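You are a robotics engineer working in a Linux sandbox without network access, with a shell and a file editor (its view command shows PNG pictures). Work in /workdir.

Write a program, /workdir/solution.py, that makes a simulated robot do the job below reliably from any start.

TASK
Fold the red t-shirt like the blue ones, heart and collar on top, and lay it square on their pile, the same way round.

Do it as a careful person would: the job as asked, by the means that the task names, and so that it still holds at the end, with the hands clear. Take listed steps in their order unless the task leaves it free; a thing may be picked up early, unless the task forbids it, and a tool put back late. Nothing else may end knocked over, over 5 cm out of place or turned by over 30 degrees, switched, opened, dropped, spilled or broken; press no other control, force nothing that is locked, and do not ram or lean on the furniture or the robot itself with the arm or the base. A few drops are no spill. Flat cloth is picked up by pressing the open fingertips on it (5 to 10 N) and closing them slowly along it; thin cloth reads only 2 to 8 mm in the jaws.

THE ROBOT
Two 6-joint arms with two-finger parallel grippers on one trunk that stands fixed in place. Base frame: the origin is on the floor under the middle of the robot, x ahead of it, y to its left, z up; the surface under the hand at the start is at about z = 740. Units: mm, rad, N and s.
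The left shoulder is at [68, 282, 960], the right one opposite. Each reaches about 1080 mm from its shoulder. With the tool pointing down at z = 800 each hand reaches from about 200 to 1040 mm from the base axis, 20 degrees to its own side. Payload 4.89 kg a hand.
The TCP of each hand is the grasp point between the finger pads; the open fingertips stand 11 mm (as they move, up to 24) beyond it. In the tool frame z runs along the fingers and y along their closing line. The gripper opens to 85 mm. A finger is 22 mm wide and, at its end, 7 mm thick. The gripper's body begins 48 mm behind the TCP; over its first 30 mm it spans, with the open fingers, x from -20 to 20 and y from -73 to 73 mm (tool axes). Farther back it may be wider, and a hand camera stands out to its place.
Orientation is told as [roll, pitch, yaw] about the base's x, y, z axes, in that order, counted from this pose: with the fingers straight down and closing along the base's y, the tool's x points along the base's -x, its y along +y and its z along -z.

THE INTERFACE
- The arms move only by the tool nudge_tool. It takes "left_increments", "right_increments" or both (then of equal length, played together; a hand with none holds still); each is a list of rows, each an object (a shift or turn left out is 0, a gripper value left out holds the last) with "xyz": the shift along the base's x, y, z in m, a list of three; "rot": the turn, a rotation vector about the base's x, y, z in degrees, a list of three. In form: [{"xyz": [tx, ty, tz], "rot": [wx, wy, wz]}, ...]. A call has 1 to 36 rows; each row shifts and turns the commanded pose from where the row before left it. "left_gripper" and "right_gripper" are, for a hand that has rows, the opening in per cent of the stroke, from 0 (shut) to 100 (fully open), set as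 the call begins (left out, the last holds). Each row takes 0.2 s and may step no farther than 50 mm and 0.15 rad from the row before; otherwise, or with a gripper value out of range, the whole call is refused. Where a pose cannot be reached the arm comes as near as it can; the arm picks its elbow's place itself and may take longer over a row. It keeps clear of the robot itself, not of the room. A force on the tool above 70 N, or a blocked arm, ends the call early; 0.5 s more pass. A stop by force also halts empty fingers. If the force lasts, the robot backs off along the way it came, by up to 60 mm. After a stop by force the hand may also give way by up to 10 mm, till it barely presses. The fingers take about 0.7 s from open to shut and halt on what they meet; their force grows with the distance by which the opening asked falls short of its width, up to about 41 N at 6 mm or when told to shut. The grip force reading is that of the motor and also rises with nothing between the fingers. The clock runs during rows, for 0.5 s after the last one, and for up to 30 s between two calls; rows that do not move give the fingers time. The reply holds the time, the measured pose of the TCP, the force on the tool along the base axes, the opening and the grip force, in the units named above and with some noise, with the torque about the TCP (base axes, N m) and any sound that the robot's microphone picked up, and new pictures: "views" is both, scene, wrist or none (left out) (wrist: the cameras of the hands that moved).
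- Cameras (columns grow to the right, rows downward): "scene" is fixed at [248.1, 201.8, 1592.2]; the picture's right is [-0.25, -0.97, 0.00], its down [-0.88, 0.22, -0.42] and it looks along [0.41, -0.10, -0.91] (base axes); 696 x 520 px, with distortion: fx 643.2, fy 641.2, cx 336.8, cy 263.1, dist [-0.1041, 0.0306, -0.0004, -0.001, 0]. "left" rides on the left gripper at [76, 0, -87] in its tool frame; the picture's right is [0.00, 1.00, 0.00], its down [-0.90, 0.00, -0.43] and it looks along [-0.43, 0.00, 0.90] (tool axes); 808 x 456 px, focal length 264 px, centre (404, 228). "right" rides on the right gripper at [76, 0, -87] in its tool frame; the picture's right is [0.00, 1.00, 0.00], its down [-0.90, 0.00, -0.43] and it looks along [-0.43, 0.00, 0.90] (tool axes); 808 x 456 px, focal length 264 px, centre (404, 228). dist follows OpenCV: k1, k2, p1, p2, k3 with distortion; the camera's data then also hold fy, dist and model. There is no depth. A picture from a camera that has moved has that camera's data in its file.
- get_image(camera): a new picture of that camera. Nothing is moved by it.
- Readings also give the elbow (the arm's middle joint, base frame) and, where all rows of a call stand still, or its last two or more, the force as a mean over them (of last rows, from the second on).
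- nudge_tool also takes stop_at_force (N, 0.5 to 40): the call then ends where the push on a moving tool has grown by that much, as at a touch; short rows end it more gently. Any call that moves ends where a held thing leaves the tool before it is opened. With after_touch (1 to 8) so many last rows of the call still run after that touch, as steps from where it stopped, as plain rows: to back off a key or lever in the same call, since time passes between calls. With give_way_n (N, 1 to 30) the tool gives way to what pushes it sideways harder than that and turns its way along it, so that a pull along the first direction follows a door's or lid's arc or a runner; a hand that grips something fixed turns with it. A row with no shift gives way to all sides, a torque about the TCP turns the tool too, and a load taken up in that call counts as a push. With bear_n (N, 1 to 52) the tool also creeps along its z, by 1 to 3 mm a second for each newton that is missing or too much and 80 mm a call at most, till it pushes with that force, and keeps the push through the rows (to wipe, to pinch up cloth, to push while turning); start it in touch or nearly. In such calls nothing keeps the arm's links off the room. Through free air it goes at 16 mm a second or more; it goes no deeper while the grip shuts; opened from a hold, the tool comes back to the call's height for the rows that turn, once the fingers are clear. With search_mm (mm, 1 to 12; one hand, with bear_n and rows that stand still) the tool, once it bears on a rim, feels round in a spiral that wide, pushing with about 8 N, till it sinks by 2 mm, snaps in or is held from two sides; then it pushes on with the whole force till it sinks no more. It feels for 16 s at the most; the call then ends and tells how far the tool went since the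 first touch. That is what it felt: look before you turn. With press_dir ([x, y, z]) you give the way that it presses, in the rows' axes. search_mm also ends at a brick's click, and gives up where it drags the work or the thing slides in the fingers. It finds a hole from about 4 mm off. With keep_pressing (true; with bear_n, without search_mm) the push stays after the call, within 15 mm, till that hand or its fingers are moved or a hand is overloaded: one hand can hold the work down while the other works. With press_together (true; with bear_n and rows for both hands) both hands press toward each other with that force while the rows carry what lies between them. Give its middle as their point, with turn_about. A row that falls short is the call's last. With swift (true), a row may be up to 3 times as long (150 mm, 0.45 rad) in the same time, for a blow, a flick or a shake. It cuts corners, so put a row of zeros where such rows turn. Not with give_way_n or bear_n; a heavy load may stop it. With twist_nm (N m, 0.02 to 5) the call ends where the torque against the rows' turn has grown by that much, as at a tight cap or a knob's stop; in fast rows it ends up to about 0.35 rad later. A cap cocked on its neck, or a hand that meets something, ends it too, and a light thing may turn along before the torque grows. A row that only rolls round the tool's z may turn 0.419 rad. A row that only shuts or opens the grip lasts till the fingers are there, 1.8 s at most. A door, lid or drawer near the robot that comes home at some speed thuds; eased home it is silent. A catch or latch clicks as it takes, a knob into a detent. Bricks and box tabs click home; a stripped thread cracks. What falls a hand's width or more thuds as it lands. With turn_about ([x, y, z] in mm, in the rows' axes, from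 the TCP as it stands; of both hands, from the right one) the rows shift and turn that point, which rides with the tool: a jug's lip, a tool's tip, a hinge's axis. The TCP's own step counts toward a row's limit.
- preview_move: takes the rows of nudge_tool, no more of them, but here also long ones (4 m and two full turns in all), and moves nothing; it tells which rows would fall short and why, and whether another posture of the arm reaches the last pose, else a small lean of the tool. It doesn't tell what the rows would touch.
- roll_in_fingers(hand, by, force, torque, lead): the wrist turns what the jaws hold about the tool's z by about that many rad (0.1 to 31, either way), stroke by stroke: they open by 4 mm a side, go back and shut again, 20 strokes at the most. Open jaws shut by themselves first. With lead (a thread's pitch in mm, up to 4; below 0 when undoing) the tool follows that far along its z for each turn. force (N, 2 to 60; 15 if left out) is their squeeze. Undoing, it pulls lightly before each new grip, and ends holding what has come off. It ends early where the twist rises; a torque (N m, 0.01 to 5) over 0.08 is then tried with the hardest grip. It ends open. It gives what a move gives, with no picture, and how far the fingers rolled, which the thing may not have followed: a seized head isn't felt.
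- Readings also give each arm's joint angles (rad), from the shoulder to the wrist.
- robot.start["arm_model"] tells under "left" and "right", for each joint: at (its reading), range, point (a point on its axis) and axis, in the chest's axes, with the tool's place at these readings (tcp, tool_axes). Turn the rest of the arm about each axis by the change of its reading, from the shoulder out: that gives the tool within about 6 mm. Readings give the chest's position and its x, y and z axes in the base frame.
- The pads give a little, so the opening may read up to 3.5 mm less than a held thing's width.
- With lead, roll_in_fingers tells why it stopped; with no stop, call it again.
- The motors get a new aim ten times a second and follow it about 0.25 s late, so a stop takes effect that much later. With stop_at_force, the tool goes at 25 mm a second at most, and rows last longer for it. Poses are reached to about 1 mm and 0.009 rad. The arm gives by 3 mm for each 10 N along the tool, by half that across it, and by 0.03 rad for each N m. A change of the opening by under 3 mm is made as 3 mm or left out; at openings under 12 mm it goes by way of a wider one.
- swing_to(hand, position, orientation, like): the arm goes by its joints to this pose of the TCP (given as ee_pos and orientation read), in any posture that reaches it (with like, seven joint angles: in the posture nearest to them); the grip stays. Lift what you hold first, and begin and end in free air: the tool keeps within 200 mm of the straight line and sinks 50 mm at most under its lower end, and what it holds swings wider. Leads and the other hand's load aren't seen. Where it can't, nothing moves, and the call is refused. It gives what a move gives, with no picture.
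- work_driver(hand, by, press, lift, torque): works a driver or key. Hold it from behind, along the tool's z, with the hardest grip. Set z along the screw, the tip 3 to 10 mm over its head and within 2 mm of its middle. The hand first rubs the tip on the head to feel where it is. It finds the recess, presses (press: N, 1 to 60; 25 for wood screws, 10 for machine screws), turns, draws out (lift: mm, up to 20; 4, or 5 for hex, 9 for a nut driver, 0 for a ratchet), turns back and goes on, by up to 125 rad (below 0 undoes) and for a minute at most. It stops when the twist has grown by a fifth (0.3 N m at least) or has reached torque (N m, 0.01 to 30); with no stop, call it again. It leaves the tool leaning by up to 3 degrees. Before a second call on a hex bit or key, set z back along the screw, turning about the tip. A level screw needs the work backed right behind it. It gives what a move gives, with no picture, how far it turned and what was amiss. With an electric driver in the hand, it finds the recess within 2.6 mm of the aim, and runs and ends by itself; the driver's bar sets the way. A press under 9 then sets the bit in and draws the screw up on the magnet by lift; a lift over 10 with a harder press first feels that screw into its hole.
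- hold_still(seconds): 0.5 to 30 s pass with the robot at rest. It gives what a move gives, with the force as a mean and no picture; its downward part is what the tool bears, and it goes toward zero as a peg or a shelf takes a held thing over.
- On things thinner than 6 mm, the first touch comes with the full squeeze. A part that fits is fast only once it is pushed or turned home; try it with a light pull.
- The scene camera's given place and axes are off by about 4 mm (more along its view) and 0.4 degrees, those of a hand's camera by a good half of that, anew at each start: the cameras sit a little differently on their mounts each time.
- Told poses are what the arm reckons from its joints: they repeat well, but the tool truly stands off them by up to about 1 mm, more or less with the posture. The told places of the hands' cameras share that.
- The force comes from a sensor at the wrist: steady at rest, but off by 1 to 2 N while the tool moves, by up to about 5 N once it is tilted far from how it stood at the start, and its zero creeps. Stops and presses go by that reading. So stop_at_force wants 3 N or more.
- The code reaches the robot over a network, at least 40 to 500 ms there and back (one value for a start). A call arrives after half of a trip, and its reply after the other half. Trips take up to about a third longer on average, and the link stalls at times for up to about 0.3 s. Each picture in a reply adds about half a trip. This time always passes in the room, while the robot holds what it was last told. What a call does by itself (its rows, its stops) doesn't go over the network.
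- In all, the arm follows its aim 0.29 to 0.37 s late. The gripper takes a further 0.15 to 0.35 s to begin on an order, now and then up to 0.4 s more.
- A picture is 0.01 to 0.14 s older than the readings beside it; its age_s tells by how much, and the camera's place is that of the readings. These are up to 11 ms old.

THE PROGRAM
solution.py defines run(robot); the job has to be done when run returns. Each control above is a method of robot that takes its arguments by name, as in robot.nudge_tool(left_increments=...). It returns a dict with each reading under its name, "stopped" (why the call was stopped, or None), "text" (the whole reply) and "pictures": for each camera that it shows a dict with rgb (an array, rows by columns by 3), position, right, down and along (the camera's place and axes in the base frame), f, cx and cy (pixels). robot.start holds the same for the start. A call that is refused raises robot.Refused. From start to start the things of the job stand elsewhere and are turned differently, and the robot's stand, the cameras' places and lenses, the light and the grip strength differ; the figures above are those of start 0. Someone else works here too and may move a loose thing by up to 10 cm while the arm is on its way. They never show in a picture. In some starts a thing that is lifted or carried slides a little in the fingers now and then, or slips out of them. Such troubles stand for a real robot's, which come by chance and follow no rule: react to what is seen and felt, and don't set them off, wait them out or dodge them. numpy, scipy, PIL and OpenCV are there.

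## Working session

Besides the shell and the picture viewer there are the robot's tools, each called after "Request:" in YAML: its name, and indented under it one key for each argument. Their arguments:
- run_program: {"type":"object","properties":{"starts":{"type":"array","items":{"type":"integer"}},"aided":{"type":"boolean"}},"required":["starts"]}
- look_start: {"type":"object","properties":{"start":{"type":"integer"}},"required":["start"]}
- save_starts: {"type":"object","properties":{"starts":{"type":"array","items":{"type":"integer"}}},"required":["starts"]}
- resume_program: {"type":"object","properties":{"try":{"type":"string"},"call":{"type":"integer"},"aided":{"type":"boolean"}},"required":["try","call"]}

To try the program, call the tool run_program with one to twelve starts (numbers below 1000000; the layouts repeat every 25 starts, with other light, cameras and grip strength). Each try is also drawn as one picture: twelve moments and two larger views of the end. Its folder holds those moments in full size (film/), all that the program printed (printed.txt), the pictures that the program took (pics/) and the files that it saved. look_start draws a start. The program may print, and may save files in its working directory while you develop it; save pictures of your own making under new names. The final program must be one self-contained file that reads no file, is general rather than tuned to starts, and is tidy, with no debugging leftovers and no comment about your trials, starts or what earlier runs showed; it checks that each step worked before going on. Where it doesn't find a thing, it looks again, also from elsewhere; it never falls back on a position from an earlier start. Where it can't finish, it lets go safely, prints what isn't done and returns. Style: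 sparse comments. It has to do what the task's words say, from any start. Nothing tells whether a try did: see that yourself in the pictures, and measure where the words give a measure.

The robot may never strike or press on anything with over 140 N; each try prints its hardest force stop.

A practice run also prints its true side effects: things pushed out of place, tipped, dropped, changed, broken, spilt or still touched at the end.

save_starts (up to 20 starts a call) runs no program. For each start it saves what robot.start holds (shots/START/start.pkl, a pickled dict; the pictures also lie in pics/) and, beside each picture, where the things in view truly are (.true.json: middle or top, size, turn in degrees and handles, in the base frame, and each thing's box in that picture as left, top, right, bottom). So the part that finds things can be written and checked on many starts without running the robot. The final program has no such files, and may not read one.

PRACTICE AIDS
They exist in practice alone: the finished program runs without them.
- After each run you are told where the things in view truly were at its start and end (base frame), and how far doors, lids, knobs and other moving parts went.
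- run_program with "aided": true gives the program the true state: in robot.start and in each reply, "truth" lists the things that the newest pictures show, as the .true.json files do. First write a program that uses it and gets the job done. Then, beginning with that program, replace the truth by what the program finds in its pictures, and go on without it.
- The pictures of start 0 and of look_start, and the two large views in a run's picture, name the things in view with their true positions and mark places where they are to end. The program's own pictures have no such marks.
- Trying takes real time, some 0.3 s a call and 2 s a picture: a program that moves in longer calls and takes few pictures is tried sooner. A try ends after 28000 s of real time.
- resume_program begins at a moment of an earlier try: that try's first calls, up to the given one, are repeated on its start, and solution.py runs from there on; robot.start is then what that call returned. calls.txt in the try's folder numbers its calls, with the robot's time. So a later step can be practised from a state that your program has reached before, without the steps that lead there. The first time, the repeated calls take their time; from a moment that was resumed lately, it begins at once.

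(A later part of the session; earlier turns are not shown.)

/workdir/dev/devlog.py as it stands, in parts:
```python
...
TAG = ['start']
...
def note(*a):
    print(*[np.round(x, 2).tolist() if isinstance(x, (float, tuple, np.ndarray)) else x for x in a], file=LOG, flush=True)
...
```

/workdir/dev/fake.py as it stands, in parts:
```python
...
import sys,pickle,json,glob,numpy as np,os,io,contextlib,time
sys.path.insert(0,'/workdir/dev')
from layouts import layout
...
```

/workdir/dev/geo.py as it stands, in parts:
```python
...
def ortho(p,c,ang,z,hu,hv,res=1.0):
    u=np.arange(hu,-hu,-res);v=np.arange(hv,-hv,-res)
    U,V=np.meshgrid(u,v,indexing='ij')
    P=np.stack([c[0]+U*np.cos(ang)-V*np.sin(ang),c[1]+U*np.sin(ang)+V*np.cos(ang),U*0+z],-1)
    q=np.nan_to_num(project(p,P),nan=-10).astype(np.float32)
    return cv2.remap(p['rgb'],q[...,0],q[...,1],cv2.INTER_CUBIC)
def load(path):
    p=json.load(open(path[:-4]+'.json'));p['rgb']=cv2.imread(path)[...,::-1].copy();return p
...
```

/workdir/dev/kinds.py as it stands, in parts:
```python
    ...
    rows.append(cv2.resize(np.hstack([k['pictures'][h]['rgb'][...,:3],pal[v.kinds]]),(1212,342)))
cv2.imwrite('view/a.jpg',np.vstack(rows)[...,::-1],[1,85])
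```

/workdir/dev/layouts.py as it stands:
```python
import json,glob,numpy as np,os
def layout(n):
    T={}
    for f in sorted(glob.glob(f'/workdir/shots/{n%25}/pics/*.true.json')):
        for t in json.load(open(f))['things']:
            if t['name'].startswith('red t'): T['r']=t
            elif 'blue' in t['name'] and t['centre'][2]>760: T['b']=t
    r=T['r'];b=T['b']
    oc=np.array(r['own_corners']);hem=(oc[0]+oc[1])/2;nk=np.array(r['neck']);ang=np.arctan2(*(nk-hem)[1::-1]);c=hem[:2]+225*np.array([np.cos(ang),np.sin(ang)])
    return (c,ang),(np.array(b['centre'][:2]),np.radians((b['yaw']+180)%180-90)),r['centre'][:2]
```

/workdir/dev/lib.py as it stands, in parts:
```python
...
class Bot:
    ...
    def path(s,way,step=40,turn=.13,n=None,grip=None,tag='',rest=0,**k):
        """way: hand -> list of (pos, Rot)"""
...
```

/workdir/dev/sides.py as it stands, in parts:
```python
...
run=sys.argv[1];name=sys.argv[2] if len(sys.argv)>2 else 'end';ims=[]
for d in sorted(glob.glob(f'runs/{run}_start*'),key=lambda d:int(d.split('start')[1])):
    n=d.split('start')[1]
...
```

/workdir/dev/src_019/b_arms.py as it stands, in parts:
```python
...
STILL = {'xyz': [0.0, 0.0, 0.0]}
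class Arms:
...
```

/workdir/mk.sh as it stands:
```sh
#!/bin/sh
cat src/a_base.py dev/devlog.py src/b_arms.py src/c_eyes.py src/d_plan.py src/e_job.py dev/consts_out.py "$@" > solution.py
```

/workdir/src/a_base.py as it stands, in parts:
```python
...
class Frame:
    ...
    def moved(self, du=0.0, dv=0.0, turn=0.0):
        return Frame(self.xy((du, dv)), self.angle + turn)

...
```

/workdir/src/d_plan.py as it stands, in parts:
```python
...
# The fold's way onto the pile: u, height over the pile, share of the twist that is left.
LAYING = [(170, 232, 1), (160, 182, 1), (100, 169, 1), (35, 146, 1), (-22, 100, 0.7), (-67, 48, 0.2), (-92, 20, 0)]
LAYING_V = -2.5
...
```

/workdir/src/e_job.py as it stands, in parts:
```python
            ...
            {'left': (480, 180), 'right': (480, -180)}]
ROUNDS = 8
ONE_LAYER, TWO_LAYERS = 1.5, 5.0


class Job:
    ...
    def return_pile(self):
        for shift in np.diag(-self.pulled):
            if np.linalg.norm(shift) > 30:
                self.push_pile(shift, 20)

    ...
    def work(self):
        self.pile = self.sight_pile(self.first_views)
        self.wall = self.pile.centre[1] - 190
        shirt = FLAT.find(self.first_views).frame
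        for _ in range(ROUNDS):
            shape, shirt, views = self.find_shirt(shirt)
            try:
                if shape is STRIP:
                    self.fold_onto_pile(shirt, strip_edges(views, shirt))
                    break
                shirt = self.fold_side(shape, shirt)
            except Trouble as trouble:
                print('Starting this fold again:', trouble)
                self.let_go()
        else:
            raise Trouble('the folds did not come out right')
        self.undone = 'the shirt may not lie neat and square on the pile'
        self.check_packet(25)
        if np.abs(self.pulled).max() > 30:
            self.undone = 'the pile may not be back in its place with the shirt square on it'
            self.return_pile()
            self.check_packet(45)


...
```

Request:
run_program:
  starts: [200,201,202,203,204,205,206,207,208,209,210,211]

```text
start 200: the program ran to its end; ended at 103 s after 41 calls; force stops 0; side effects: none; picture: runs/020_start200/film.png
truly, at the start (base frame, mm): red t-shirt middle [652.0, 110.0, 742.0], its own corners (two of the hem, then the upper outer ends) [[443.0, 304.0, 742.0], [402.0, -26.0, 742.0], [735.0, -154.0, 743.0], [797.0, 346.0, 743.0]], the middle of its top edge [853.0, 85.0, 742.0], 100% lying open; folded blue t-shirt middle [472.0, -299.0, 771.0], turned -90.0 degrees; folded blue t-shirt middle [482.0, -296.0, 750.0], turned -92.0 degrees
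truly, at the end (base frame, mm): red t-shirt middle [460.0, -297.0, 794.0], its own corners (two of the hem, then the upper outer ends) [[561.0, -250.0, 789.0], [562.0, -331.0, 791.0], [500.0, -250.0, 796.0], [519.0, -284.0, 790.0]], the middle of its top edge [570.0, -296.0, 789.0], 28% lying open; folded blue t-shirt middle [472.0, -299.0, 771.0], turned -90.0 degrees; folded blue t-shirt middle [482.0, -296.0, 750.0], turned -92.0 degrees
The shirt is folded and lies on the pile.

start 201: the program ran to its end; ended at 125 s after 46 calls; force stops 0; side effects: none; picture: runs/020_start201/film.png
truly, at the start (base frame, mm): red t-shirt middle [735.0, 93.0, 742.0], its own corners (two of the hem, then the upper outer ends) [[494.0, 246.0, 742.0], [514.0, -87.0, 742.0], [864.0, -152.0, 743.0], [835.0, 352.0, 743.0]], the middle of its top edge [938.0, 105.0, 742.0], 100% lying open; folded blue t-shirt middle [714.0, -356.0, 771.0], turned -98.0 degrees; folded blue t-shirt middle [724.0, -360.0, 750.0], turned -100.0 degrees
truly, at the end (base frame, mm): red t-shirt middle [657.0, -355.0, 795.0], its own corners (two of the hem, then the upper outer ends) [[761.0, -336.0, 789.0], [759.0, -404.0, 791.0], [690.0, -293.0, 795.0], [695.0, -374.0, 788.0]], the middle of its top edge [768.0, -359.0, 789.0], 27% lying open; folded blue t-shirt middle [676.0, -356.0, 771.0], turned -95.0 degrees; folded blue t-shirt middle [687.0, -358.0, 750.0], turned -97.0 degrees
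The shirt is folded and lies on the pile.

start 202: the program ran to its end; ended at 105 s after 41 calls; force stops 0; side effects: none; picture: runs/020_start202/film.png
truly, at the start (base frame, mm): red t-shirt middle [596.0, 158.0, 742.0], its own corners (two of the hem, then the upper outer ends) [[339.0, 281.0, 742.0], [398.0, -47.0, 742.0], [754.0, -70.0, 743.0], [664.0, 427.0, 743.0]], the middle of its top edge [796.0, 194.0, 742.0], 100% lying open; folded blue t-shirt middle [579.0, -353.0, 771.0], turned -63.0 degrees; folded blue t-shirt middle [586.0, -348.0, 750.0], turned -65.0 degrees
truly, at the end (base frame, mm): red t-shirt middle [567.0, -358.0, 796.0], its own corners (two of the hem, then the upper outer ends) [[647.0, -301.0, 795.0], [664.0, -335.0, 792.0], [580.0, -290.0, 799.0], [612.0, -338.0, 799.0]], the middle of its top edge [664.0, -309.0, 788.0], 26% lying open; folded blue t-shirt middle [579.0, -353.0, 771.0], turned -63.0 degrees; folded blue t-shirt middle [586.0, -348.0, 750.0], turned -65.0 degrees
The shirt is folded and lies on the pile.

start 203: the program ran to its end; ended at 114 s after 41 calls; force stops 0; side effects: none; picture: runs/020_start203/film.png
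truly, at the start (base frame, mm): red t-shirt middle [624.0, -9.0, 742.0], its own corners (two of the hem, then the upper outer ends) [[396.0, 161.0, 742.0], [390.0, -172.0, 742.0], [734.0, -263.0, 743.0], [743.0, 241.0, 743.0]], the middle of its top edge [827.0, -13.0, 742.0], 100% lying open; folded blue t-shirt middle [557.0, -456.0, 771.0], turned -99.0 degrees; folded blue t-shirt middle [566.0, -460.0, 750.0], turned -101.0 degrees
truly, at the end (base frame, mm): red t-shirt middle [543.0, -455.0, 795.0], its own corners (two of the hem, then the upper outer ends) [[652.0, -438.0, 789.0], [637.0, -504.0, 790.0], [587.0, -398.0, 804.0], [596.0, -464.0, 788.0]], the middle of its top edge [651.0, -479.0, 788.0], 26% lying open; folded blue t-shirt middle [557.0, -456.0, 771.0], turned -99.0 degrees; folded blue t-shirt middle [566.0, -460.0, 750.0], turned -101.0 degrees
The shirt is folded and lies on the pile.

start 204: the program ran to its end; ended at 112 s after 40 calls; force stops 0; side effects: none; picture: runs/020_start204/film.png
truly, at the start (base frame, mm): red t-shirt middle [647.0, 22.0, 742.0], its own corners (two of the hem, then the upper outer ends) [[368.0, 81.0, 742.0], [502.0, -224.0, 742.0], [854.0, -163.0, 743.0], [650.0, 299.0, 743.0]], the middle of its top edge [832.0, 104.0, 742.0], 100% lying open; folded blue t-shirt middle [553.0, -452.0, 771.0], turned -73.0 degrees; folded blue t-shirt middle [562.0, -440.0, 750.0], turned -76.0 degrees
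truly, at the end (base frame, mm): red t-shirt middle [541.0, -457.0, 795.0], its own corners (two of the hem, then the upper outer ends) [[635.0, -414.0, 790.0], [648.0, -456.0, 790.0], [558.0, -391.0, 803.0], [562.0, -424.0, 808.0]], the middle of its top edge [648.0, -427.0, 788.0], 26% lying open; folded blue t-shirt middle [553.0, -452.0, 771.0], turned -73.0 degrees; folded blue t-shirt middle [562.0, -440.0, 750.0], turned -76.0 degrees
The shirt is folded and lies on the pile.

start 205: the program ran to its end; ended at 103 s after 41 calls; force stops 0; side effects: none; picture: runs/020_start205/film.png
truly, at the start (base frame, mm): red t-shirt middle [678.0, 67.0, 742.0], its own corners (two of the hem, then the upper outer ends) [[455.0, 245.0, 742.0], [438.0, -88.0, 742.0], [780.0, -191.0, 743.0], [805.0, 313.0, 743.0]], the middle of its top edge [881.0, 56.0, 742.0], 100% lying open; folded blue t-shirt middle [574.0, -333.0, 771.0], turned -91.0 degrees; folded blue t-shirt middle [584.0, -331.0, 750.0], turned -93.0 degrees
truly, at the end (base frame, mm): red t-shirt middle [561.0, -335.0, 794.0], its own corners (two of the hem, then the upper outer ends) [[670.0, -311.0, 787.0], [664.0, -378.0, 788.0], [592.0, -275.0, 801.0], [616.0, -350.0, 794.0]], the middle of its top edge [670.0, -336.0, 787.0], 27% lying open; folded blue t-shirt middle [574.0, -333.0, 771.0], turned -91.0 degrees; folded blue t-shirt middle [584.0, -331.0, 750.0], turned -93.0 degrees
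The shirt is folded and lies on the pile.

start 206: the program ran to its end; ended at 107 s after 41 calls; force stops 0; side effects: none; picture: runs/020_start206/film.png
truly, at the start (base frame, mm): red t-shirt middle [688.0, 82.0, 742.0], its own corners (two of the hem, then the upper outer ends) [[438.0, 219.0, 742.0], [479.0, -112.0, 742.0], [833.0, -155.0, 743.0], [771.0, 346.0, 743.0]], the middle of its top edge [889.0, 106.0, 742.0], 100% lying open; folded blue t-shirt middle [658.0, -320.0, 771.0], turned -103.0 degrees; folded blue t-shirt middle [668.0, -321.0, 750.0], turned -106.0 degrees
truly, at the end (base frame, mm): red t-shirt middle [649.0, -318.0, 796.0], its own corners (two of the hem, then the upper outer ends) [[762.0, -312.0, 788.0], [742.0, -373.0, 792.0], [692.0, -264.0, 801.0], [701.0, -332.0, 788.0]], the middle of its top edge [754.0, -345.0, 787.0], 26% lying open; folded blue t-shirt middle [658.0, -320.0, 771.0], turned -103.0 degrees; folded blue t-shirt middle [668.0, -321.0, 750.0], turned -106.0 degrees
The shirt is folded and lies on the pile.

start 207: the program ran to its end; ended at 105 s after 41 calls; force stops 0; side effects: none; picture: runs/020_start207/film.png
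truly, at the start (base frame, mm): red t-shirt middle [697.0, 113.0, 742.0], its own corners (two of the hem, then the upper outer ends) [[444.0, 244.0, 742.0], [492.0, -85.0, 742.0], [847.0, -120.0, 743.0], [774.0, 379.0, 743.0]], the middle of its top edge [898.0, 142.0, 742.0], 100% lying open; folded blue t-shirt middle [684.0, -352.0, 771.0], turned -68.0 degrees; folded blue t-shirt middle [692.0, -344.0, 750.0], turned -70.0 degrees
truly, at the end (base frame, mm): red t-shirt middle [669.0, -359.0, 795.0], its own corners (two of the hem, then the upper outer ends) [[758.0, -302.0, 793.0], [773.0, -347.0, 792.0], [679.0, -294.0, 803.0], [690.0, -349.0, 806.0]], the middle of its top edge [770.0, -311.0, 791.0], 27% lying open; folded blue t-shirt middle [684.0, -352.0, 771.0], turned -68.0 degrees; folded blue t-shirt middle [692.0, -344.0, 750.0], turned -70.0 degrees
The shirt is folded and lies on the pile.

start 208: the program ran to its end; ended at 114 s after 40 calls; force stops 0; side effects: none; picture: runs/020_start208/film.png
truly, at the start (base frame, mm): red t-shirt middle [640.0, 96.0, 742.0], its own corners (two of the hem, then the upper outer ends) [[364.0, 169.0, 742.0], [483.0, -142.0, 742.0], [837.0, -99.0, 743.0], [657.0, 373.0, 743.0]], the middle of its top edge [829.0, 169.0, 742.0], 100% lying open; folded blue t-shirt middle [688.0, -343.0, 771.0], turned -78.0 degrees; folded blue t-shirt middle [698.0, -331.0, 750.0], turned -81.0 degrees
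truly, at the end (base frame, mm): red t-shirt middle [671.0, -347.0, 796.0], its own corners (two of the hem, then the upper outer ends) [[765.0, -298.0, 794.0], [775.0, -360.0, 792.0], [712.0, -288.0, 797.0], [693.0, -334.0, 804.0]], the middle of its top edge [778.0, -327.0, 790.0], 27% lying open; folded blue t-shirt middle [688.0, -343.0, 771.0], turned -78.0 degrees; folded blue t-shirt middle [698.0, -331.0, 750.0], turned -81.0 degrees
The shirt is folded and lies on the pile.

start 209: the program ran to its end; ended at 116 s after 40 calls; force stops 0; side effects: none; picture: runs/020_start209/film.png
truly, at the start (base frame, mm): red t-shirt middle [666.0, -76.0, 742.0], its own corners (two of the hem, then the upper outer ends) [[424.0, 74.0, 742.0], [447.0, -258.0, 742.0], [798.0, -319.0, 743.0], [763.0, 184.0, 743.0]], the middle of its top edge [868.0, -61.0, 742.0], 100% lying open; folded blue t-shirt middle [679.0, -471.0, 771.0], turned -65.0 degrees; folded blue t-shirt middle [687.0, -465.0, 750.0], turned -68.0 degrees
truly, at the end (base frame, mm): red t-shirt middle [671.0, -475.0, 795.0], its own corners (two of the hem, then the upper outer ends) [[747.0, -394.0, 791.0], [789.0, -465.0, 790.0], [694.0, -418.0, 799.0], [713.0, -435.0, 788.0]], the middle of its top edge [772.0, -434.0, 793.0], 28% lying open; folded blue t-shirt middle [679.0, -471.0, 771.0], turned -65.0 degrees; folded blue t-shirt middle [687.0, -465.0, 750.0], turned -68.0 degrees
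The shirt is folded and lies on the pile.

start 210: the program ran to its end; ended at 99 s after 40 calls; force stops 0; side effects: none; picture: runs/020_start210/film.png
truly, at the start (base frame, mm): red t-shirt middle [651.0, 3.0, 742.0], its own corners (two of the hem, then the upper outer ends) [[398.0, 135.0, 742.0], [445.0, -195.0, 742.0], [800.0, -231.0, 743.0], [729.0, 269.0, 743.0]], the middle of its top edge [852.0, 31.0, 742.0], 100% lying open; folded blue t-shirt middle [540.0, -465.0, 771.0], turned -100.0 degrees; folded blue t-shirt middle [550.0, -468.0, 750.0], turned -103.0 degrees
truly, at the end (base frame, mm): red t-shirt middle [527.0, -458.0, 796.0], its own corners (two of the hem, then the upper outer ends) [[618.0, -461.0, 793.0], [621.0, -509.0, 791.0], [572.0, -413.0, 807.0], [561.0, -449.0, 809.0]], the middle of its top edge [638.0, -477.0, 788.0], 27% lying open; folded blue t-shirt middle [540.0, -465.0, 771.0], turned -100.0 degrees; folded blue t-shirt middle [550.0, -468.0, 750.0], turned -103.0 degrees
The shirt is folded and lies on the pile.

start 211: the program ran to its end; ended at 132 s after 52 calls; force stops 0; side effects: none; picture: runs/020_start211/film.png
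truly, at the start (base frame, mm): red t-shirt middle [673.0, -36.0, 742.0], its own corners (two of the hem, then the upper outer ends) [[434.0, 120.0, 742.0], [449.0, -213.0, 742.0], [799.0, -283.0, 743.0], [777.0, 221.0, 743.0]], the middle of its top edge [876.0, -28.0, 742.0], 100% lying open; folded blue t-shirt middle [646.0, -564.0, 771.0], turned -72.0 degrees; folded blue t-shirt middle [655.0, -554.0, 750.0], turned -74.0 degrees
truly, at the end (base frame, mm): red t-shirt middle [629.0, -556.0, 794.0], its own corners (two of the hem, then the upper outer ends) [[707.0, -478.0, 789.0], [736.0, -551.0, 791.0], [644.0, -492.0, 797.0], [675.0, -533.0, 786.0]], the middle of its top edge [734.0, -522.0, 788.0], 28% lying open; folded blue t-shirt middle [640.0, -551.0, 771.0], turned -68.0 degrees; folded blue t-shirt middle [652.0, -550.0, 750.0], turned -71.0 degrees
The shirt is folded and lies on the pile.
```

```bash
cd /workdir && ls runs/020_start201 runs/020_start201/pics runs/020_start201/film; cat dev/geo.py; cat $(ls runs/020_start201/pics/*right.json | tail -1); tail -5 runs/020_start201/calls.txt | cut -c1-300
```

```text
runs/020_start201:
calls.txt
film
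film.png
pics
printed.txt
solution.py

runs/020_start201/film:
00_0s.png
01_11s.png
02_20s.png
03_33s.png
04_49s.png
05_58s.png
06_70s.png
07_76s.png
08_91s.png
09_109s.png
10_117s.png
11_125s.png

runs/020_start201/pics:
000_left.json
000_left.png
000_right.json
000_right.png
000_scene.json
000_scene.png
002_left.json
002_left.png
002_right.json
002_right.png
007_left.json
007_left.png
007_right.json
007_right.png
018_left.json
018_left.png
018_right.json
018_right.png
022_left.json
022_left.png
022_right.json
022_right.png
033_left.json
033_left.png
033_right.json
033_right.png
036_right.json
036_right.png
044_right.json
044_right.png
048_left.json
048_left.png
048_right.json
048_right.png
056_right.json
056_right.png
063_right.json
063_right.png
import cv2,numpy as np,json,pickle
def project(p,P):
    d=np.asarray(P,float)-np.asarray(p['position'])
    x=d@np.asarray(p['right']);y=d@np.asarray(p['down']);z=d@np.asarray(p['along'])
    z=np.where(z>1,z,np.nan)
    x=x/z;y=y/z
    if p.get('dist') is not None:
        k1,k2,p1,p2,k3=p['dist'];r2=x*x+y*y
        g=1+k1*r2+k2*r2*r2+k3*r2**3
        x,y=x*g+2*p1*x*y+p2*(r2+2*x*x),y*g+p1*(r2+2*y*y)+2*p2*x*y
    return np.stack([p['cx']+p['f']*x,p['cy']+p.get('fy',p['f'])*y],-1)
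def ortho(p,c,ang,z,hu,hv,res=1.0):
    u=np.arange(hu,-hu,-res);v=np.arange(hv,-hv,-res)
    U,V=np.meshgrid(u,v,indexing='ij')
    P=np.stack([c[0]+U*np.cos(ang)-V*np.sin(ang),c[1]+U*np.sin(ang)+V*np.cos(ang),U*0+z],-1)
    q=np.nan_to_num(project(p,P),nan=-10).astype(np.float32)
    return cv2.remap(p['rgb'],q[...,0],q[...,1],cv2.INTER_CUBIC)
def load(path):
    p=json.load(open(path[:-4]+'.json'));p['rgb']=cv2.imread(path)[...,::-1].copy();return p
def grid(im,hu,hv,res,step=50):
    im=im.copy()
    for u in range(-int(hu//step)*step,int(hu)+1,step):
        r=int((hu-u)/res);cv2.line(im,(0,r),(im.shape[1],r),(0,255,255) if u==0 else (90,140,90),1);cv2.putText(im,str(u),(2,r-2),0,.35,(255,255,255),1)
    for v in range(-int(hv//step)*step,int(hv)+1,step):
        r=int((hv-v)/res);cv2.line(im,(r,0),(r,im.shape[0]),(0,255,255) if v==0 else (90,140,90),1);cv2.putText(im,str(v),(r+2,10),0,.35,(255,255,255),1)
    return im
{"position": [670.5, -403.7, 1140.3], "right": [-0.9964, 0.0849, 0.0032], "down": [0.078, 0.8995, 0.4299], "along": [0.0336, 0.4286, -0.9029], "f": 264.0, "cx": 404.0, "cy": 228.0, "age_s": 0.022}42 116.8 s nudge_tool
43 118.2 s nudge_tool
44 120.0 s nudge_tool
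45 124.1 s nudge_tool
46 125.1 s nudge_tool
```

View /workdir/runs/020_start201/film.png

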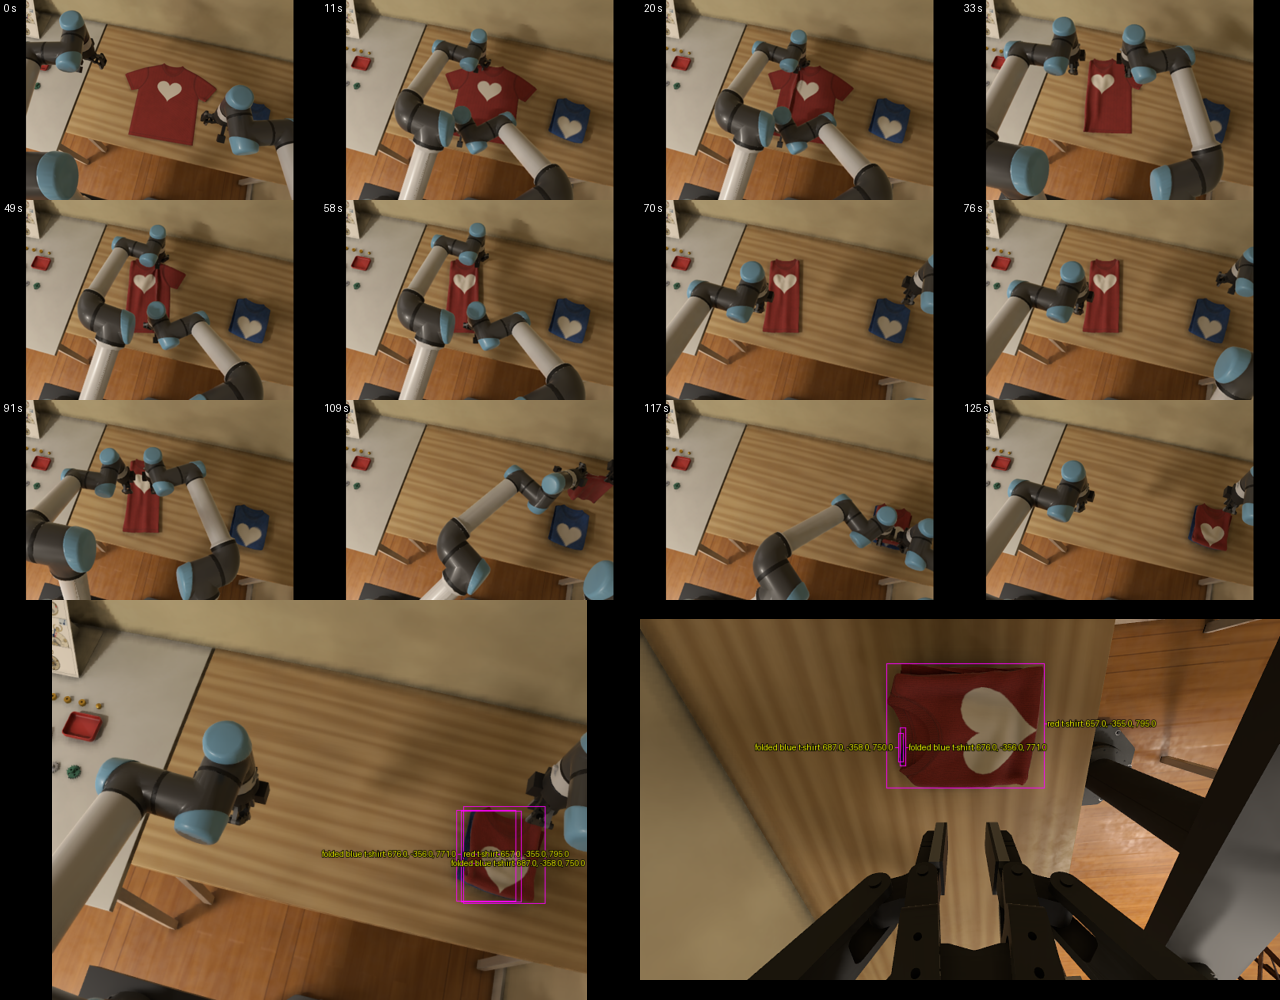

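```bash
cd /workdir && cat > dev/ends2.py <<'E'
import sys,glob,re;sys.path.insert(0,'/workdir/dev')
from geo import *
from layouts import *
run=sys.argv[1];over={int(a.split(':')[0]):[float(x) for x in a.split(':')[1].split(',')] for a in sys.argv[2:]}
ims=[];res=1.0
for d in sorted(glob.glob(f'runs/{run}_start*'),key=lambda d:int(d.split('start')[1])):
    n=int(d.split('start')[1]);p=load(sorted(glob.glob(d+'/pics/*_right.png'))[-1])
    c,a=layout(n)[1]
    if n in over: c,a=over[n][:2],np.radians(over[n][2]+90)
    im=ortho(p,c,a,797,160,150,res);f=cv2.GaussianBlur(im.astype(np.float32),(0,0),1)
    im=np.clip(255*(im/255.*1.25)**.8,0,255).astype(np.uint8)
    L=np.log(f+4);w,k=L[...,0]-L[...,1],L[...,2]-L[...,1];edge=np.ones(w.shape,bool);edge[12:-12,12:-12]=0
    w-=np.median(w[edge]);k-=np.median(k[edge]);red=cv2.morphologyEx(((w>.22)&(w+k>.42)).astype(np.uint8),cv2.MORPH_OPEN,np.ones((3,3)))
    _,lab,st,_=cv2.connectedComponentsWithStats(red);r,cc=np.nonzero(lab==1+np.argmax(st[1:,4]));u,v=160-r*res,150-cc*res
    print(n,'u %.0f..%.0f v %.0f..%.0f size %.0f x %.0f'%(u.min(),u.max(),v.min(),v.max(),np.ptp(v),np.ptp(u)))
    px=lambda u,v:(int((150-v)/res),int((160-u)/res))
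    cv2.rectangle(im,px(114.5,94.5),px(-114.5,-94.5),(0,255,0),1); cv2.rectangle(im,px(129.5,109.5),px(-129.5,-109.5),(255,255,0),1)
    cv2.putText(im,str(n),(4,16),0,.6,(255,255,255),2); ims.append(im)
while len(ims)%6: ims.append(ims[0]*0)
cv2.imwrite('view/a.jpg',np.vstack([np.hstack(ims[i:i+6]) for i in range(0,len(ims),6)])[...,::-1],[1,88])
E
python dev/ends2.py 020 201:676,-356,-95 211:640,-551,-68
```

```text
200 u -119..114 v -94..101 size 195 x 233
201 u -122..105 v -92..91 size 183 x 227
202 u -111..108 v -88..90 size 178 x 219
203 u -119..108 v -94..85 size 179 x 227
204 u -113..107 v -94..86 size 180 x 220
205 u -117..105 v -96..91 size 187 x 222
206 u -111..115 v -89..91 size 180 x 226
207 u -119..109 v -90..93 size 183 x 228
208 u -124..99 v -97..94 size 191 x 223
209 u -111..114 v -104..91 size 195 x 225
210 u -117..113 v -90..96 size 186 x 230
211 u -116..112 v -97..96 size 193 x 228
```

View /workdir/view/a.jpg

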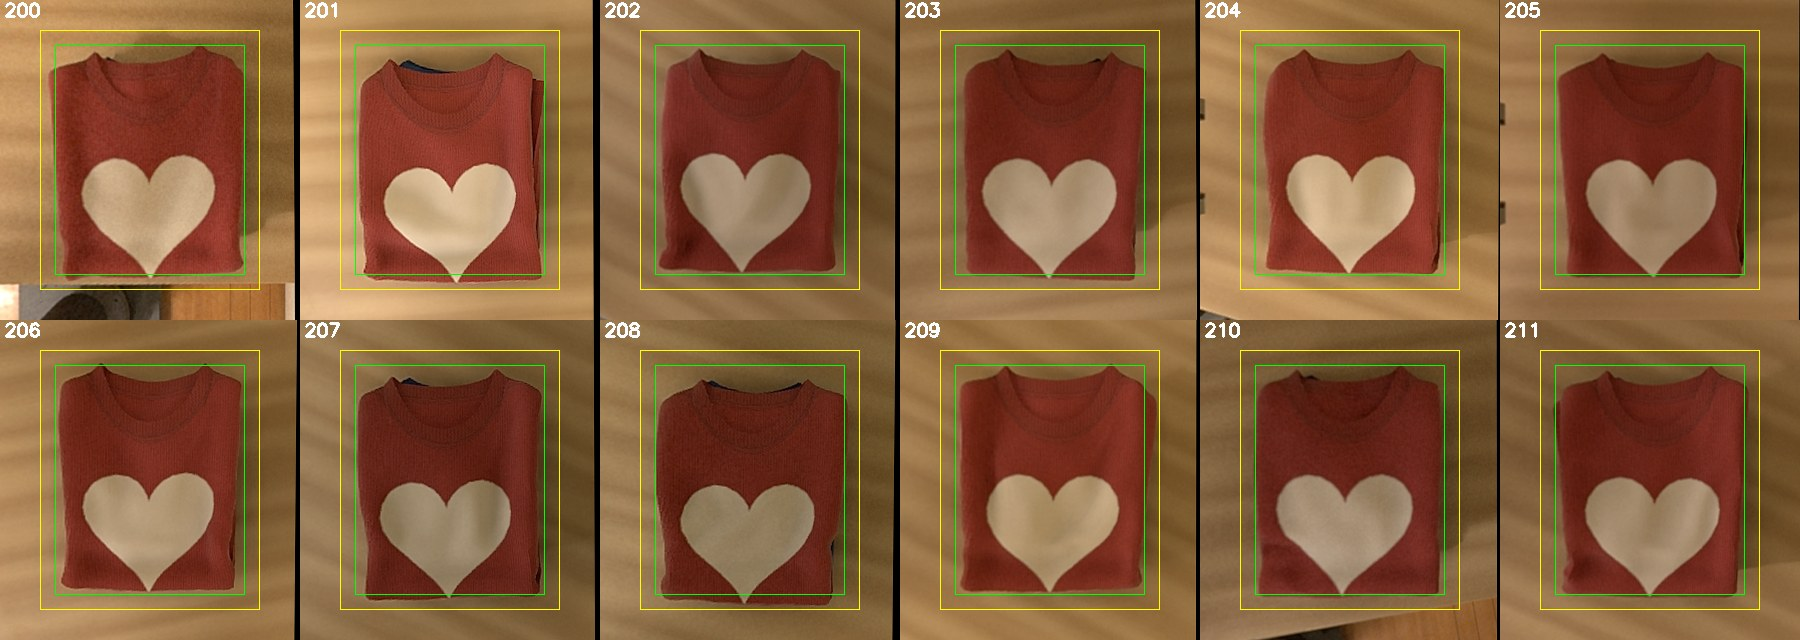

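```bash
cd /workdir && python - <<'E'
p='src/e_job.py';s=open(p).read()
s=s.replace("ROUNDS = 8\n","ROUNDS = 8\nIN_PLACE = 25.0\n")
s=s.replace("if np.linalg.norm(shift) > 30:","if np.linalg.norm(shift) > IN_PLACE:").replace("if np.abs(self.pulled).max() > 30:","if np.abs(self.pulled).max() > IN_PLACE:")
open(p,'w').write(s)
p='src/d_plan.py';s=open(p).read()
s=s.replace("(-67, 48, 0.2), (-92, 20, 0)]","(-65, 48, 0.2), (-90, 20, 0)]")
open(p,'w').write(s)
E
cat > dev/v21.py <<'E'
def slip(tagname, nth, hands, share):
    def hook(robot):
        real=Arms.nudge;seen=[0]
        def nudge(self,rows,grip=None,**o):
            if TAG[0]==tagname and len(rows['left'] if 'left' in rows else [])>2:
                seen[0]+=1
                if seen[0]==nth:
                    k=max(1,int(len(rows['left'])*share))
                    real(self,{h:r[:k] for h,r in rows.items()},grip,**o)
                    note('SLIP',hands)
                    return real(self,{h:r[k:] or [STILL] for h,r in rows.items()},None,**{h+'_gripper':30 for h in hands})
            return real(self,rows,grip,**o)
        Arms.nudge=nudge
    return hook
def wrong_shirt(nth,du,dv):
    def hook(robot):
        real=Job.find_shirt;seen=[0]
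        def f(self,guess):
            s,fr,v=real(self,guess);seen[0]+=1
            return s,(fr.moved(du,dv) if seen[0]==nth else fr),v
        Job.find_shirt=f
    return hook
def wrong_pile(du,dv):
    def hook(robot):
        real=Job.fetch_pile
        def f(self,fold):
            real(self,fold);self.pile=self.pile.moved(du,dv)
        Job.fetch_pile=f
    return hook
VARIANTS={0:{'hook':slip('lift',1,['left'],.3)},2:{'hook':slip('lift',1,['right'],.8)},3:{'hook':slip('lift',3,['left'],.5)},
 4:{'hook':slip('lift',4,['right'],.5)},5:{'hook':slip('hang',2,['left'],.5)},6:{'hook':slip('over',1,['right'],.5)},
 7:{'hook':slip('lay',1,['left'],.6)},8:{'hook':wrong_shirt(1,40,60)},9:{'hook':wrong_shirt(2,-50,30)},10:{'hook':wrong_shirt(3,50,-30)},
 12:{'hook':wrong_pile(-60,50)}}
E
./mk.sh dev/e8.py dev/v21.py; python dev/fake.py 1 | cut -c1-200
```

```text
1 (739, 205) at 27.4 deg (714, -356) at -8.0 deg {'lift': (-11, 31, 191)} wall -187 over q6 -96 cam (61, 'push') T 100 cpu 1  {left: (20.0), right: (8.0)} shift [-30.0, 0.0] 
```

Request:
run_program:
  starts: [175,176,177,178,179,180,181,182,183,184,185,187]
  aided: true

```text
start 175: the program ran to its end; ended at 71 s after 30 calls; force stops 0; side effects: none; picture: runs/021_start175/film.png
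truly, at the start (base frame, mm): red t-shirt middle [652.0, 110.0, 742.0], its own corners (two of the hem, then the upper outer ends) [[443.0, 304.0, 742.0], [402.0, -26.0, 742.0], [735.0, -154.0, 743.0], [797.0, 346.0, 743.0]], the middle of its top edge [853.0, 85.0, 742.0], 100% lying open; folded blue t-shirt middle [472.0, -299.0, 771.0], turned -90.0 degrees; folded blue t-shirt middle [482.0, -296.0, 750.0], turned -92.0 degrees
truly, at the end (base frame, mm): red t-shirt middle [615.0, 80.0, 748.0], its own corners (two of the hem, then the upper outer ends) [[414.0, 168.0, 742.0], [402.0, -10.0, 742.0], [740.0, -132.0, 743.0], [646.0, 250.0, 742.0]], the middle of its top edge [792.0, 119.0, 742.0], 67% lying open; folded blue t-shirt middle [472.0, -299.0, 771.0], turned -90.0 degrees; folded blue t-shirt middle [482.0, -296.0, 750.0], turned -92.0 degrees
Starting this fold again: the left hand does not hold the cloth
Not done: the shirt is not folded and not on the pile (the shirt was not found lying smooth on the table).

start 176: the program ran to its end; ended at 143 s after 56 calls; force stops 0; side effects: none; picture: runs/021_start176/film.png
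truly, at the start (base frame, mm): red t-shirt middle [735.0, 94.0, 742.0], its own corners (two of the hem, then the upper outer ends) [[494.0, 246.0, 742.0], [514.0, -87.0, 742.0], [864.0, -151.0, 743.0], [834.0, 352.0, 743.0]], the middle of its top edge [938.0, 106.0, 742.0], 100% lying open; folded blue t-shirt middle [714.0, -356.0, 771.0], turned -98.0 degrees; folded blue t-shirt middle [724.0, -360.0, 750.0], turned -100.0 degrees
truly, at the end (base frame, mm): red t-shirt middle [685.0, -353.0, 795.0], its own corners (two of the hem, then the upper outer ends) [[789.0, -319.0, 789.0], [785.0, -394.0, 791.0], [727.0, -293.0, 804.0], [730.0, -344.0, 786.0]], the middle of its top edge [796.0, -365.0, 787.0], 26% lying open; folded blue t-shirt middle [697.0, -356.0, 771.0], turned -94.0 degrees; folded blue t-shirt middle [706.0, -357.0, 750.0], turned -96.0 degrees
The shirt is folded and lies on the pile.

start 177: the program ran to its end; ended at 80 s after 30 calls; force stops 0; side effects: none; picture: runs/021_start177/film.png
truly, at the start (base frame, mm): red t-shirt middle [596.0, 158.0, 742.0], its own corners (two of the hem, then the upper outer ends) [[339.0, 281.0, 742.0], [398.0, -47.0, 742.0], [754.0, -70.0, 743.0], [664.0, 427.0, 743.0]], the middle of its top edge [796.0, 194.0, 742.0], 100% lying open; folded blue t-shirt middle [579.0, -353.0, 771.0], turned -63.0 degrees; folded blue t-shirt middle [586.0, -348.0, 750.0], turned -65.0 degrees
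truly, at the end (base frame, mm): red t-shirt middle [655.0, 114.0, 750.0], its own corners (two of the hem, then the upper outer ends) [[445.0, 95.0, 755.0], [440.0, 1.0, 743.0], [806.0, -44.0, 741.0], [783.0, 119.0, 741.0]], the middle of its top edge [807.0, 218.0, 742.0], 54% lying open; folded blue t-shirt middle [579.0, -353.0, 771.0], turned -63.0 degrees; folded blue t-shirt middle [586.0, -348.0, 750.0], turned -65.0 degrees
Starting this fold again: the right hand does not hold the cloth
Not done: the shirt is not folded and not on the pile (the shirt was not found lying smooth on the table).

start 178: the program ran to its end; ended at 106 s after 45 calls; force stops 0; side effects: none; picture: runs/021_start178/film.png
truly, at the start (base frame, mm): red t-shirt middle [624.0, -9.0, 742.0], its own corners (two of the hem, then the upper outer ends) [[396.0, 161.0, 742.0], [390.0, -172.0, 742.0], [734.0, -263.0, 743.0], [743.0, 241.0, 743.0]], the middle of its top edge [827.0, -13.0, 742.0], 100% lying open; folded blue t-shirt middle [557.0, -456.0, 771.0], turned -99.0 degrees; folded blue t-shirt middle [566.0, -460.0, 750.0], turned -101.0 degrees
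truly, at the end (base frame, mm): red t-shirt middle [544.0, -454.0, 796.0], its own corners (two of the hem, then the upper outer ends) [[651.0, -442.0, 793.0], [638.0, -498.0, 795.0], [592.0, -413.0, 799.0], [574.0, -445.0, 807.0]], the middle of its top edge [655.0, -467.0, 790.0], 27% lying open; folded blue t-shirt middle [557.0, -456.0, 771.0], turned -99.0 degrees; folded blue t-shirt middle [566.0, -460.0, 750.0], turned -101.0 degrees
The shirt is folded and lies on the pile.

start 179: the program ran to its end; ended at 116 s after 41 calls; force stops 0; side effects: none; picture: runs/021_start179/film.png
truly, at the start (base frame, mm): red t-shirt middle [647.0, 22.0, 742.0], its own corners (two of the hem, then the upper outer ends) [[368.0, 80.0, 742.0], [502.0, -224.0, 742.0], [853.0, -163.0, 743.0], [650.0, 299.0, 743.0]], the middle of its top edge [832.0, 103.0, 742.0], 100% lying open; folded blue t-shirt middle [553.0, -452.0, 771.0], turned -73.0 degrees; folded blue t-shirt middle [562.0, -441.0, 750.0], turned -76.0 degrees
truly, at the end (base frame, mm): red t-shirt middle [664.0, 56.0, 753.0], its own corners (two of the hem, then the upper outer ends) [[445.0, -31.0, 742.0], [527.0, -76.0, 747.0], [783.0, 129.0, 747.0], [748.0, 77.0, 753.0]], the middle of its top edge [831.0, 107.0, 742.0], 35% lying open; folded blue t-shirt middle [553.0, -452.0, 771.0], turned -73.0 degrees; folded blue t-shirt middle [562.0, -441.0, 750.0], turned -76.0 degrees
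Starting this fold again: the right hand does not hold the cloth
Not done: the shirt is not folded and not on the pile (the shirt was not found lying smooth on the table).

start 180: the program ran to its end; ended at 138 s after 56 calls; force stops 0; side effects: none; picture: runs/021_start180/film.png
truly, at the start (base frame, mm): red t-shirt middle [678.0, 67.0, 742.0], its own corners (two of the hem, then the upper outer ends) [[455.0, 245.0, 742.0], [439.0, -88.0, 742.0], [780.0, -191.0, 743.0], [805.0, 313.0, 743.0]], the middle of its top edge [881.0, 57.0, 742.0], 100% lying open; folded blue t-shirt middle [574.0, -332.0, 771.0], turned -91.0 degrees; folded blue t-shirt middle [584.0, -330.0, 750.0], turned -93.0 degrees
truly, at the end (base frame, mm): red t-shirt middle [684.0, 94.0, 768.0], its own corners (two of the hem, then the upper outer ends) [[664.0, 110.0, 741.0], [648.0, 58.0, 742.0], [689.0, 128.0, 741.0], [672.0, 149.0, 741.0]], the middle of its top edge [685.0, 46.0, 742.0], 17% lying open; folded blue t-shirt middle [574.0, -332.0, 771.0], turned -91.0 degrees; folded blue t-shirt middle [584.0, -330.0, 750.0], turned -93.0 degrees
Starting this fold again: the left hand does not hold the cloth
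Not done: the shirt is not folded and not on the pile (the shirt was not found lying smooth on the table).

start 181: the program ran to its end; ended at 152 s after 58 calls; force stops 0; side effects: none; picture: runs/021_start181/film.png
truly, at the start (base frame, mm): red t-shirt middle [688.0, 82.0, 742.0], its own corners (two of the hem, then the upper outer ends) [[438.0, 219.0, 742.0], [479.0, -112.0, 742.0], [833.0, -155.0, 743.0], [771.0, 346.0, 743.0]], the middle of its top edge [889.0, 106.0, 742.0], 100% lying open; folded blue t-shirt middle [658.0, -320.0, 771.0], turned -103.0 degrees; folded blue t-shirt middle [668.0, -321.0, 750.0], turned -106.0 degrees
truly, at the end (base frame, mm): red t-shirt middle [669.0, 129.0, 768.0], its own corners (two of the hem, then the upper outer ends) [[646.0, 221.0, 742.0], [602.0, 150.0, 741.0], [691.0, 48.0, 741.0], [645.0, 132.0, 751.0]], the middle of its top edge [656.0, 131.0, 751.0], 18% lying open; folded blue t-shirt middle [658.0, -320.0, 771.0], turned -103.0 degrees; folded blue t-shirt middle [668.0, -321.0, 750.0], turned -106.0 degrees
Starting this fold again: the right hand does not hold the cloth
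Not done: the shirt is not folded and not on the pile (the shirt was not found lying smooth on the table).

start 182: the program ran to its end; ended at 149 s after 60 calls; force stops 0; side effects: none; picture: runs/021_start182/film.png
truly, at the start (base frame, mm): red t-shirt middle [697.0, 113.0, 742.0], its own corners (two of the hem, then the upper outer ends) [[444.0, 244.0, 742.0], [492.0, -85.0, 742.0], [847.0, -120.0, 743.0], [774.0, 379.0, 743.0]], the middle of its top edge [898.0, 142.0, 742.0], 100% lying open; folded blue t-shirt middle [684.0, -352.0, 771.0], turned -68.0 degrees; folded blue t-shirt middle [692.0, -344.0, 750.0], turned -70.0 degrees
truly, at the end (base frame, mm): red t-shirt middle [697.0, -373.0, 794.0], its own corners (two of the hem, then the upper outer ends) [[795.0, -333.0, 787.0], [809.0, -401.0, 793.0], [729.0, -318.0, 795.0], [718.0, -346.0, 802.0]], the middle of its top edge [804.0, -350.0, 787.0], 27% lying open; folded blue t-shirt middle [684.0, -352.0, 771.0], turned -68.0 degrees; folded blue t-shirt middle [692.0, -344.0, 750.0], turned -70.0 degrees
Starting this fold again: the left hand does not hold the cloth
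Not done: the shirt is not folded and not on the pile (the shirt was not found lying smooth on the table).

start 183: the program ran to its end; ended at 120 s after 53 calls; force stops 0; side effects: none; picture: runs/021_start183/film.png
truly, at the start (base frame, mm): red t-shirt middle [640.0, 96.0, 742.0], its own corners (two of the hem, then the upper outer ends) [[364.0, 169.0, 742.0], [483.0, -142.0, 742.0], [837.0, -99.0, 743.0], [657.0, 373.0, 743.0]], the middle of its top edge [829.0, 169.0, 742.0], 100% lying open; folded blue t-shirt middle [688.0, -343.0, 771.0], turned -78.0 degrees; folded blue t-shirt middle [698.0, -331.0, 750.0], turned -81.0 degrees
truly, at the end (base frame, mm): red t-shirt middle [676.0, -345.0, 795.0], its own corners (two of the hem, then the upper outer ends) [[759.0, -247.0, 791.0], [781.0, -357.0, 792.0], [706.0, -295.0, 806.0], [722.0, -346.0, 803.0]], the middle of its top edge [786.0, -337.0, 787.0], 28% lying open; folded blue t-shirt middle [688.0, -343.0, 771.0], turned -78.0 degrees; folded blue t-shirt middle [698.0, -331.0, 750.0], turned -81.0 degrees
Starting this fold again: the shirt has been moved
The shirt is folded and lies on the pile.

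start 184: the program ran to its end; ended at 138 s after 53 calls; force stops 0; side effects: none; picture: runs/021_start184/film.png
truly, at the start (base frame, mm): red t-shirt middle [666.0, -76.0, 742.0], its own corners (two of the hem, then the upper outer ends) [[424.0, 74.0, 742.0], [447.0, -258.0, 742.0], [798.0, -319.0, 743.0], [763.0, 184.0, 743.0]], the middle of its top edge [868.0, -61.0, 742.0], 100% lying open; folded blue t-shirt middle [679.0, -471.0, 771.0], turned -65.0 degrees; folded blue t-shirt middle [687.0, -465.0, 750.0], turned -68.0 degrees
truly, at the end (base frame, mm): red t-shirt middle [669.0, -474.0, 795.0], its own corners (two of the hem, then the upper outer ends) [[746.0, -378.0, 788.0], [778.0, -464.0, 793.0], [691.0, -407.0, 807.0], [702.0, -432.0, 788.0]], the middle of its top edge [771.0, -438.0, 789.0], 27% lying open; folded blue t-shirt middle [679.0, -471.0, 771.0], turned -65.0 degrees; folded blue t-shirt middle [687.0, -465.0, 750.0], turned -68.0 degrees
Starting this fold again: the shirt has been moved
The shirt is folded and lies on the pile.

start 185: the program ran to its end; ended at 133 s after 53 calls; force stops 0; side effects: none; picture: runs/021_start185/film.png
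truly, at the start (base frame, mm): red t-shirt middle [651.0, 3.0, 742.0], its own corners (two of the hem, then the upper outer ends) [[398.0, 135.0, 742.0], [445.0, -195.0, 742.0], [800.0, -231.0, 743.0], [729.0, 269.0, 743.0]], the middle of its top edge [852.0, 31.0, 742.0], 100% lying open; folded blue t-shirt middle [540.0, -465.0, 771.0], turned -100.0 degrees; folded blue t-shirt middle [550.0, -468.0, 750.0], turned -103.0 degrees
truly, at the end (base frame, mm): red t-shirt middle [534.0, -464.0, 795.0], its own corners (two of the hem, then the upper outer ends) [[642.0, -458.0, 791.0], [629.0, -511.0, 789.0], [587.0, -410.0, 798.0], [583.0, -475.0, 789.0]], the middle of its top edge [639.0, -477.0, 786.0], 25% lying open; folded blue t-shirt middle [540.0, -465.0, 771.0], turned -100.0 degrees; folded blue t-shirt middle [550.0, -468.0, 750.0], turned -103.0 degrees
Starting this fold again: the shirt has been moved
The shirt is folded and lies on the pile.

start 187: the program ran to its end; ended at 109 s after 48 calls; force stops 0; side effects: none; picture: runs/021_start187/film.png
truly, at the start (base frame, mm): red t-shirt middle [641.0, 95.0, 742.0], its own corners (two of the hem, then the upper outer ends) [[382.0, 214.0, 742.0], [446.0, -113.0, 742.0], [803.0, -130.0, 743.0], [705.0, 365.0, 743.0]], the middle of its top edge [840.0, 135.0, 742.0], 100% lying open; folded blue t-shirt middle [507.0, -355.0, 771.0], turned -93.0 degrees; folded blue t-shirt middle [517.0, -354.0, 750.0], turned -95.0 degrees
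truly, at the end (base frame, mm): red t-shirt middle [500.0, -352.0, 797.0], its own corners (two of the hem, then the upper outer ends) [[604.0, -336.0, 791.0], [596.0, -375.0, 797.0], [540.0, -290.0, 802.0], [531.0, -351.0, 808.0]], the middle of its top edge [609.0, -359.0, 791.0], 26% lying open; folded blue t-shirt middle [507.0, -355.0, 771.0], turned -93.0 degrees; folded blue t-shirt middle [517.0, -354.0, 750.0], turned -95.0 degrees
The shirt is folded and lies on the pile.
```

```bash
cd /workdir && cat dev/sides.py; python dev/sides.py 021 final; grep -h RESULT runs/021_*/log.txt | cut -c1-220
```

```text
import sys,glob;sys.path.insert(0,'/workdir/dev')
from geo import *
run=sys.argv[1];name=sys.argv[2] if len(sys.argv)>2 else 'end';ims=[]
for d in sorted(glob.glob(f'runs/{run}_start*'),key=lambda d:int(d.split('start')[1])):
    n=d.split('start')[1]
    try:k=pickle.load(open(sorted(glob.glob(f'{d}/k_{name}*.pkl'))[-1],'rb'))
    except: continue
    c,a=k['frame'];p=k['pictures']['left'];res=.5
    U,Z=np.meshgrid(np.arange(140,-140,-res),np.arange(860,725,-res));V=80
    P=np.stack([c[0]+U*np.cos(a)-V*np.sin(a),c[1]+U*np.sin(a)+V*np.cos(a),Z],-1)
    q=np.nan_to_num(project(p,P),nan=-10).astype(np.float32)
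    im=cv2.remap(p['rgb'],q[...,0],q[...,1],cv2.INTER_CUBIC); im=np.clip(255*(im/255.*1.4)**.7,0,255).astype(np.uint8)
    cv2.putText(im,n,(4,16),0,.6,(255,255,255),2); ims.append(im)
while len(ims)%3: ims.append(ims[0]*0)
cv2.imwrite('view/a.jpg',np.vstack([np.hstack(ims[i:i+3]) for i in range(0,len(ims),3)])[...,::-1],[1,85])
RESULT 0 {} near [-70, 289] [-35, 527] far [257, 160] [323, 440] neck [320, 418] hem [[-58, 467], [-70, 289]] sleeves [[268, 167], [174, 549]] top 784.0
RESULT 1 {} near [-103, -90] [-106, 84] far [96, -85] [87, 92] neck [99, -2] hem [[89, 43], [90, -32]] sleeves [[26, 65], [32, 14]] top 818.0
RESULT 2 {} near [331, 168] [37, 379] far [478, 455] [100, 501] neck [462, 405] hem [[84, 460], [37, 379]] sleeves [[343, 172], [396, 328]] top 792.0
RESULT 3 {} near [-106, -91] [-105, 83] far [91, -92] [89, 93] neck [99, 4] hem [[91, 29], [87, -29]] sleeves [[28, 48], [15, 14]] top 816.0
RESULT 4 {} near [90, 357] [425, 369] far [14, 465] [425, 530] neck [429, 453] hem [[20, 434], [85, 367]] sleeves [[390, 488], [341, 449]] top 788.0
RESULT 5 {} near [-2, 439] [139, 339] far [192, 444] [93, 533] neck [104, 380] hem [[82, 444], [67, 391]] sleeves [[107, 462], [90, 483]] top 821.0
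RESULT 6 {} near [-71, 350] [-187, 410] far [-8, 488] [-170, 523] neck [-103, 439] hem [[-133, 524], [-160, 445]] sleeves [[-51, 366], [-114, 437]] top 827.0
RESULT 7 {} near [-102, -94] [-75, 76] far [84, -133] [123, 44] neck [112, -43] hem [[110, -24], [98, -92]] sleeves [[54, 15], [34, -7]] top 814.0
RESULT 8 {} near [-112, -88] [-108, 78] far [84, -103] [97, 84] neck [97, -15] hem [[89, 79], [88, -33]] sleeves [[28, 43], [33, -10]] top 823.0
RESULT 9 {} near [-104, -79] [-103, 88] far [87, -99] [93, 91] neck [97, -9] hem [[100, 56], [93, -35]] sleeves [[38, 53], [37, 26]] top 820.0
RESULT 10 {} near [-102, -86] [-103, 83] far [96, -84] [89, 86] neck [100, 5] hem [[99, 25], [96, -30]] sleeves [[37, 62], [44, -2]] top 817.0
RESULT 12 {} near [-102, -83] [-107, 80] far [98, -83] [89, 97] neck [102, 1] hem [[96, 24], [90, -15]] sleeves [[30, 67], [24, 5]] top 817.0
```

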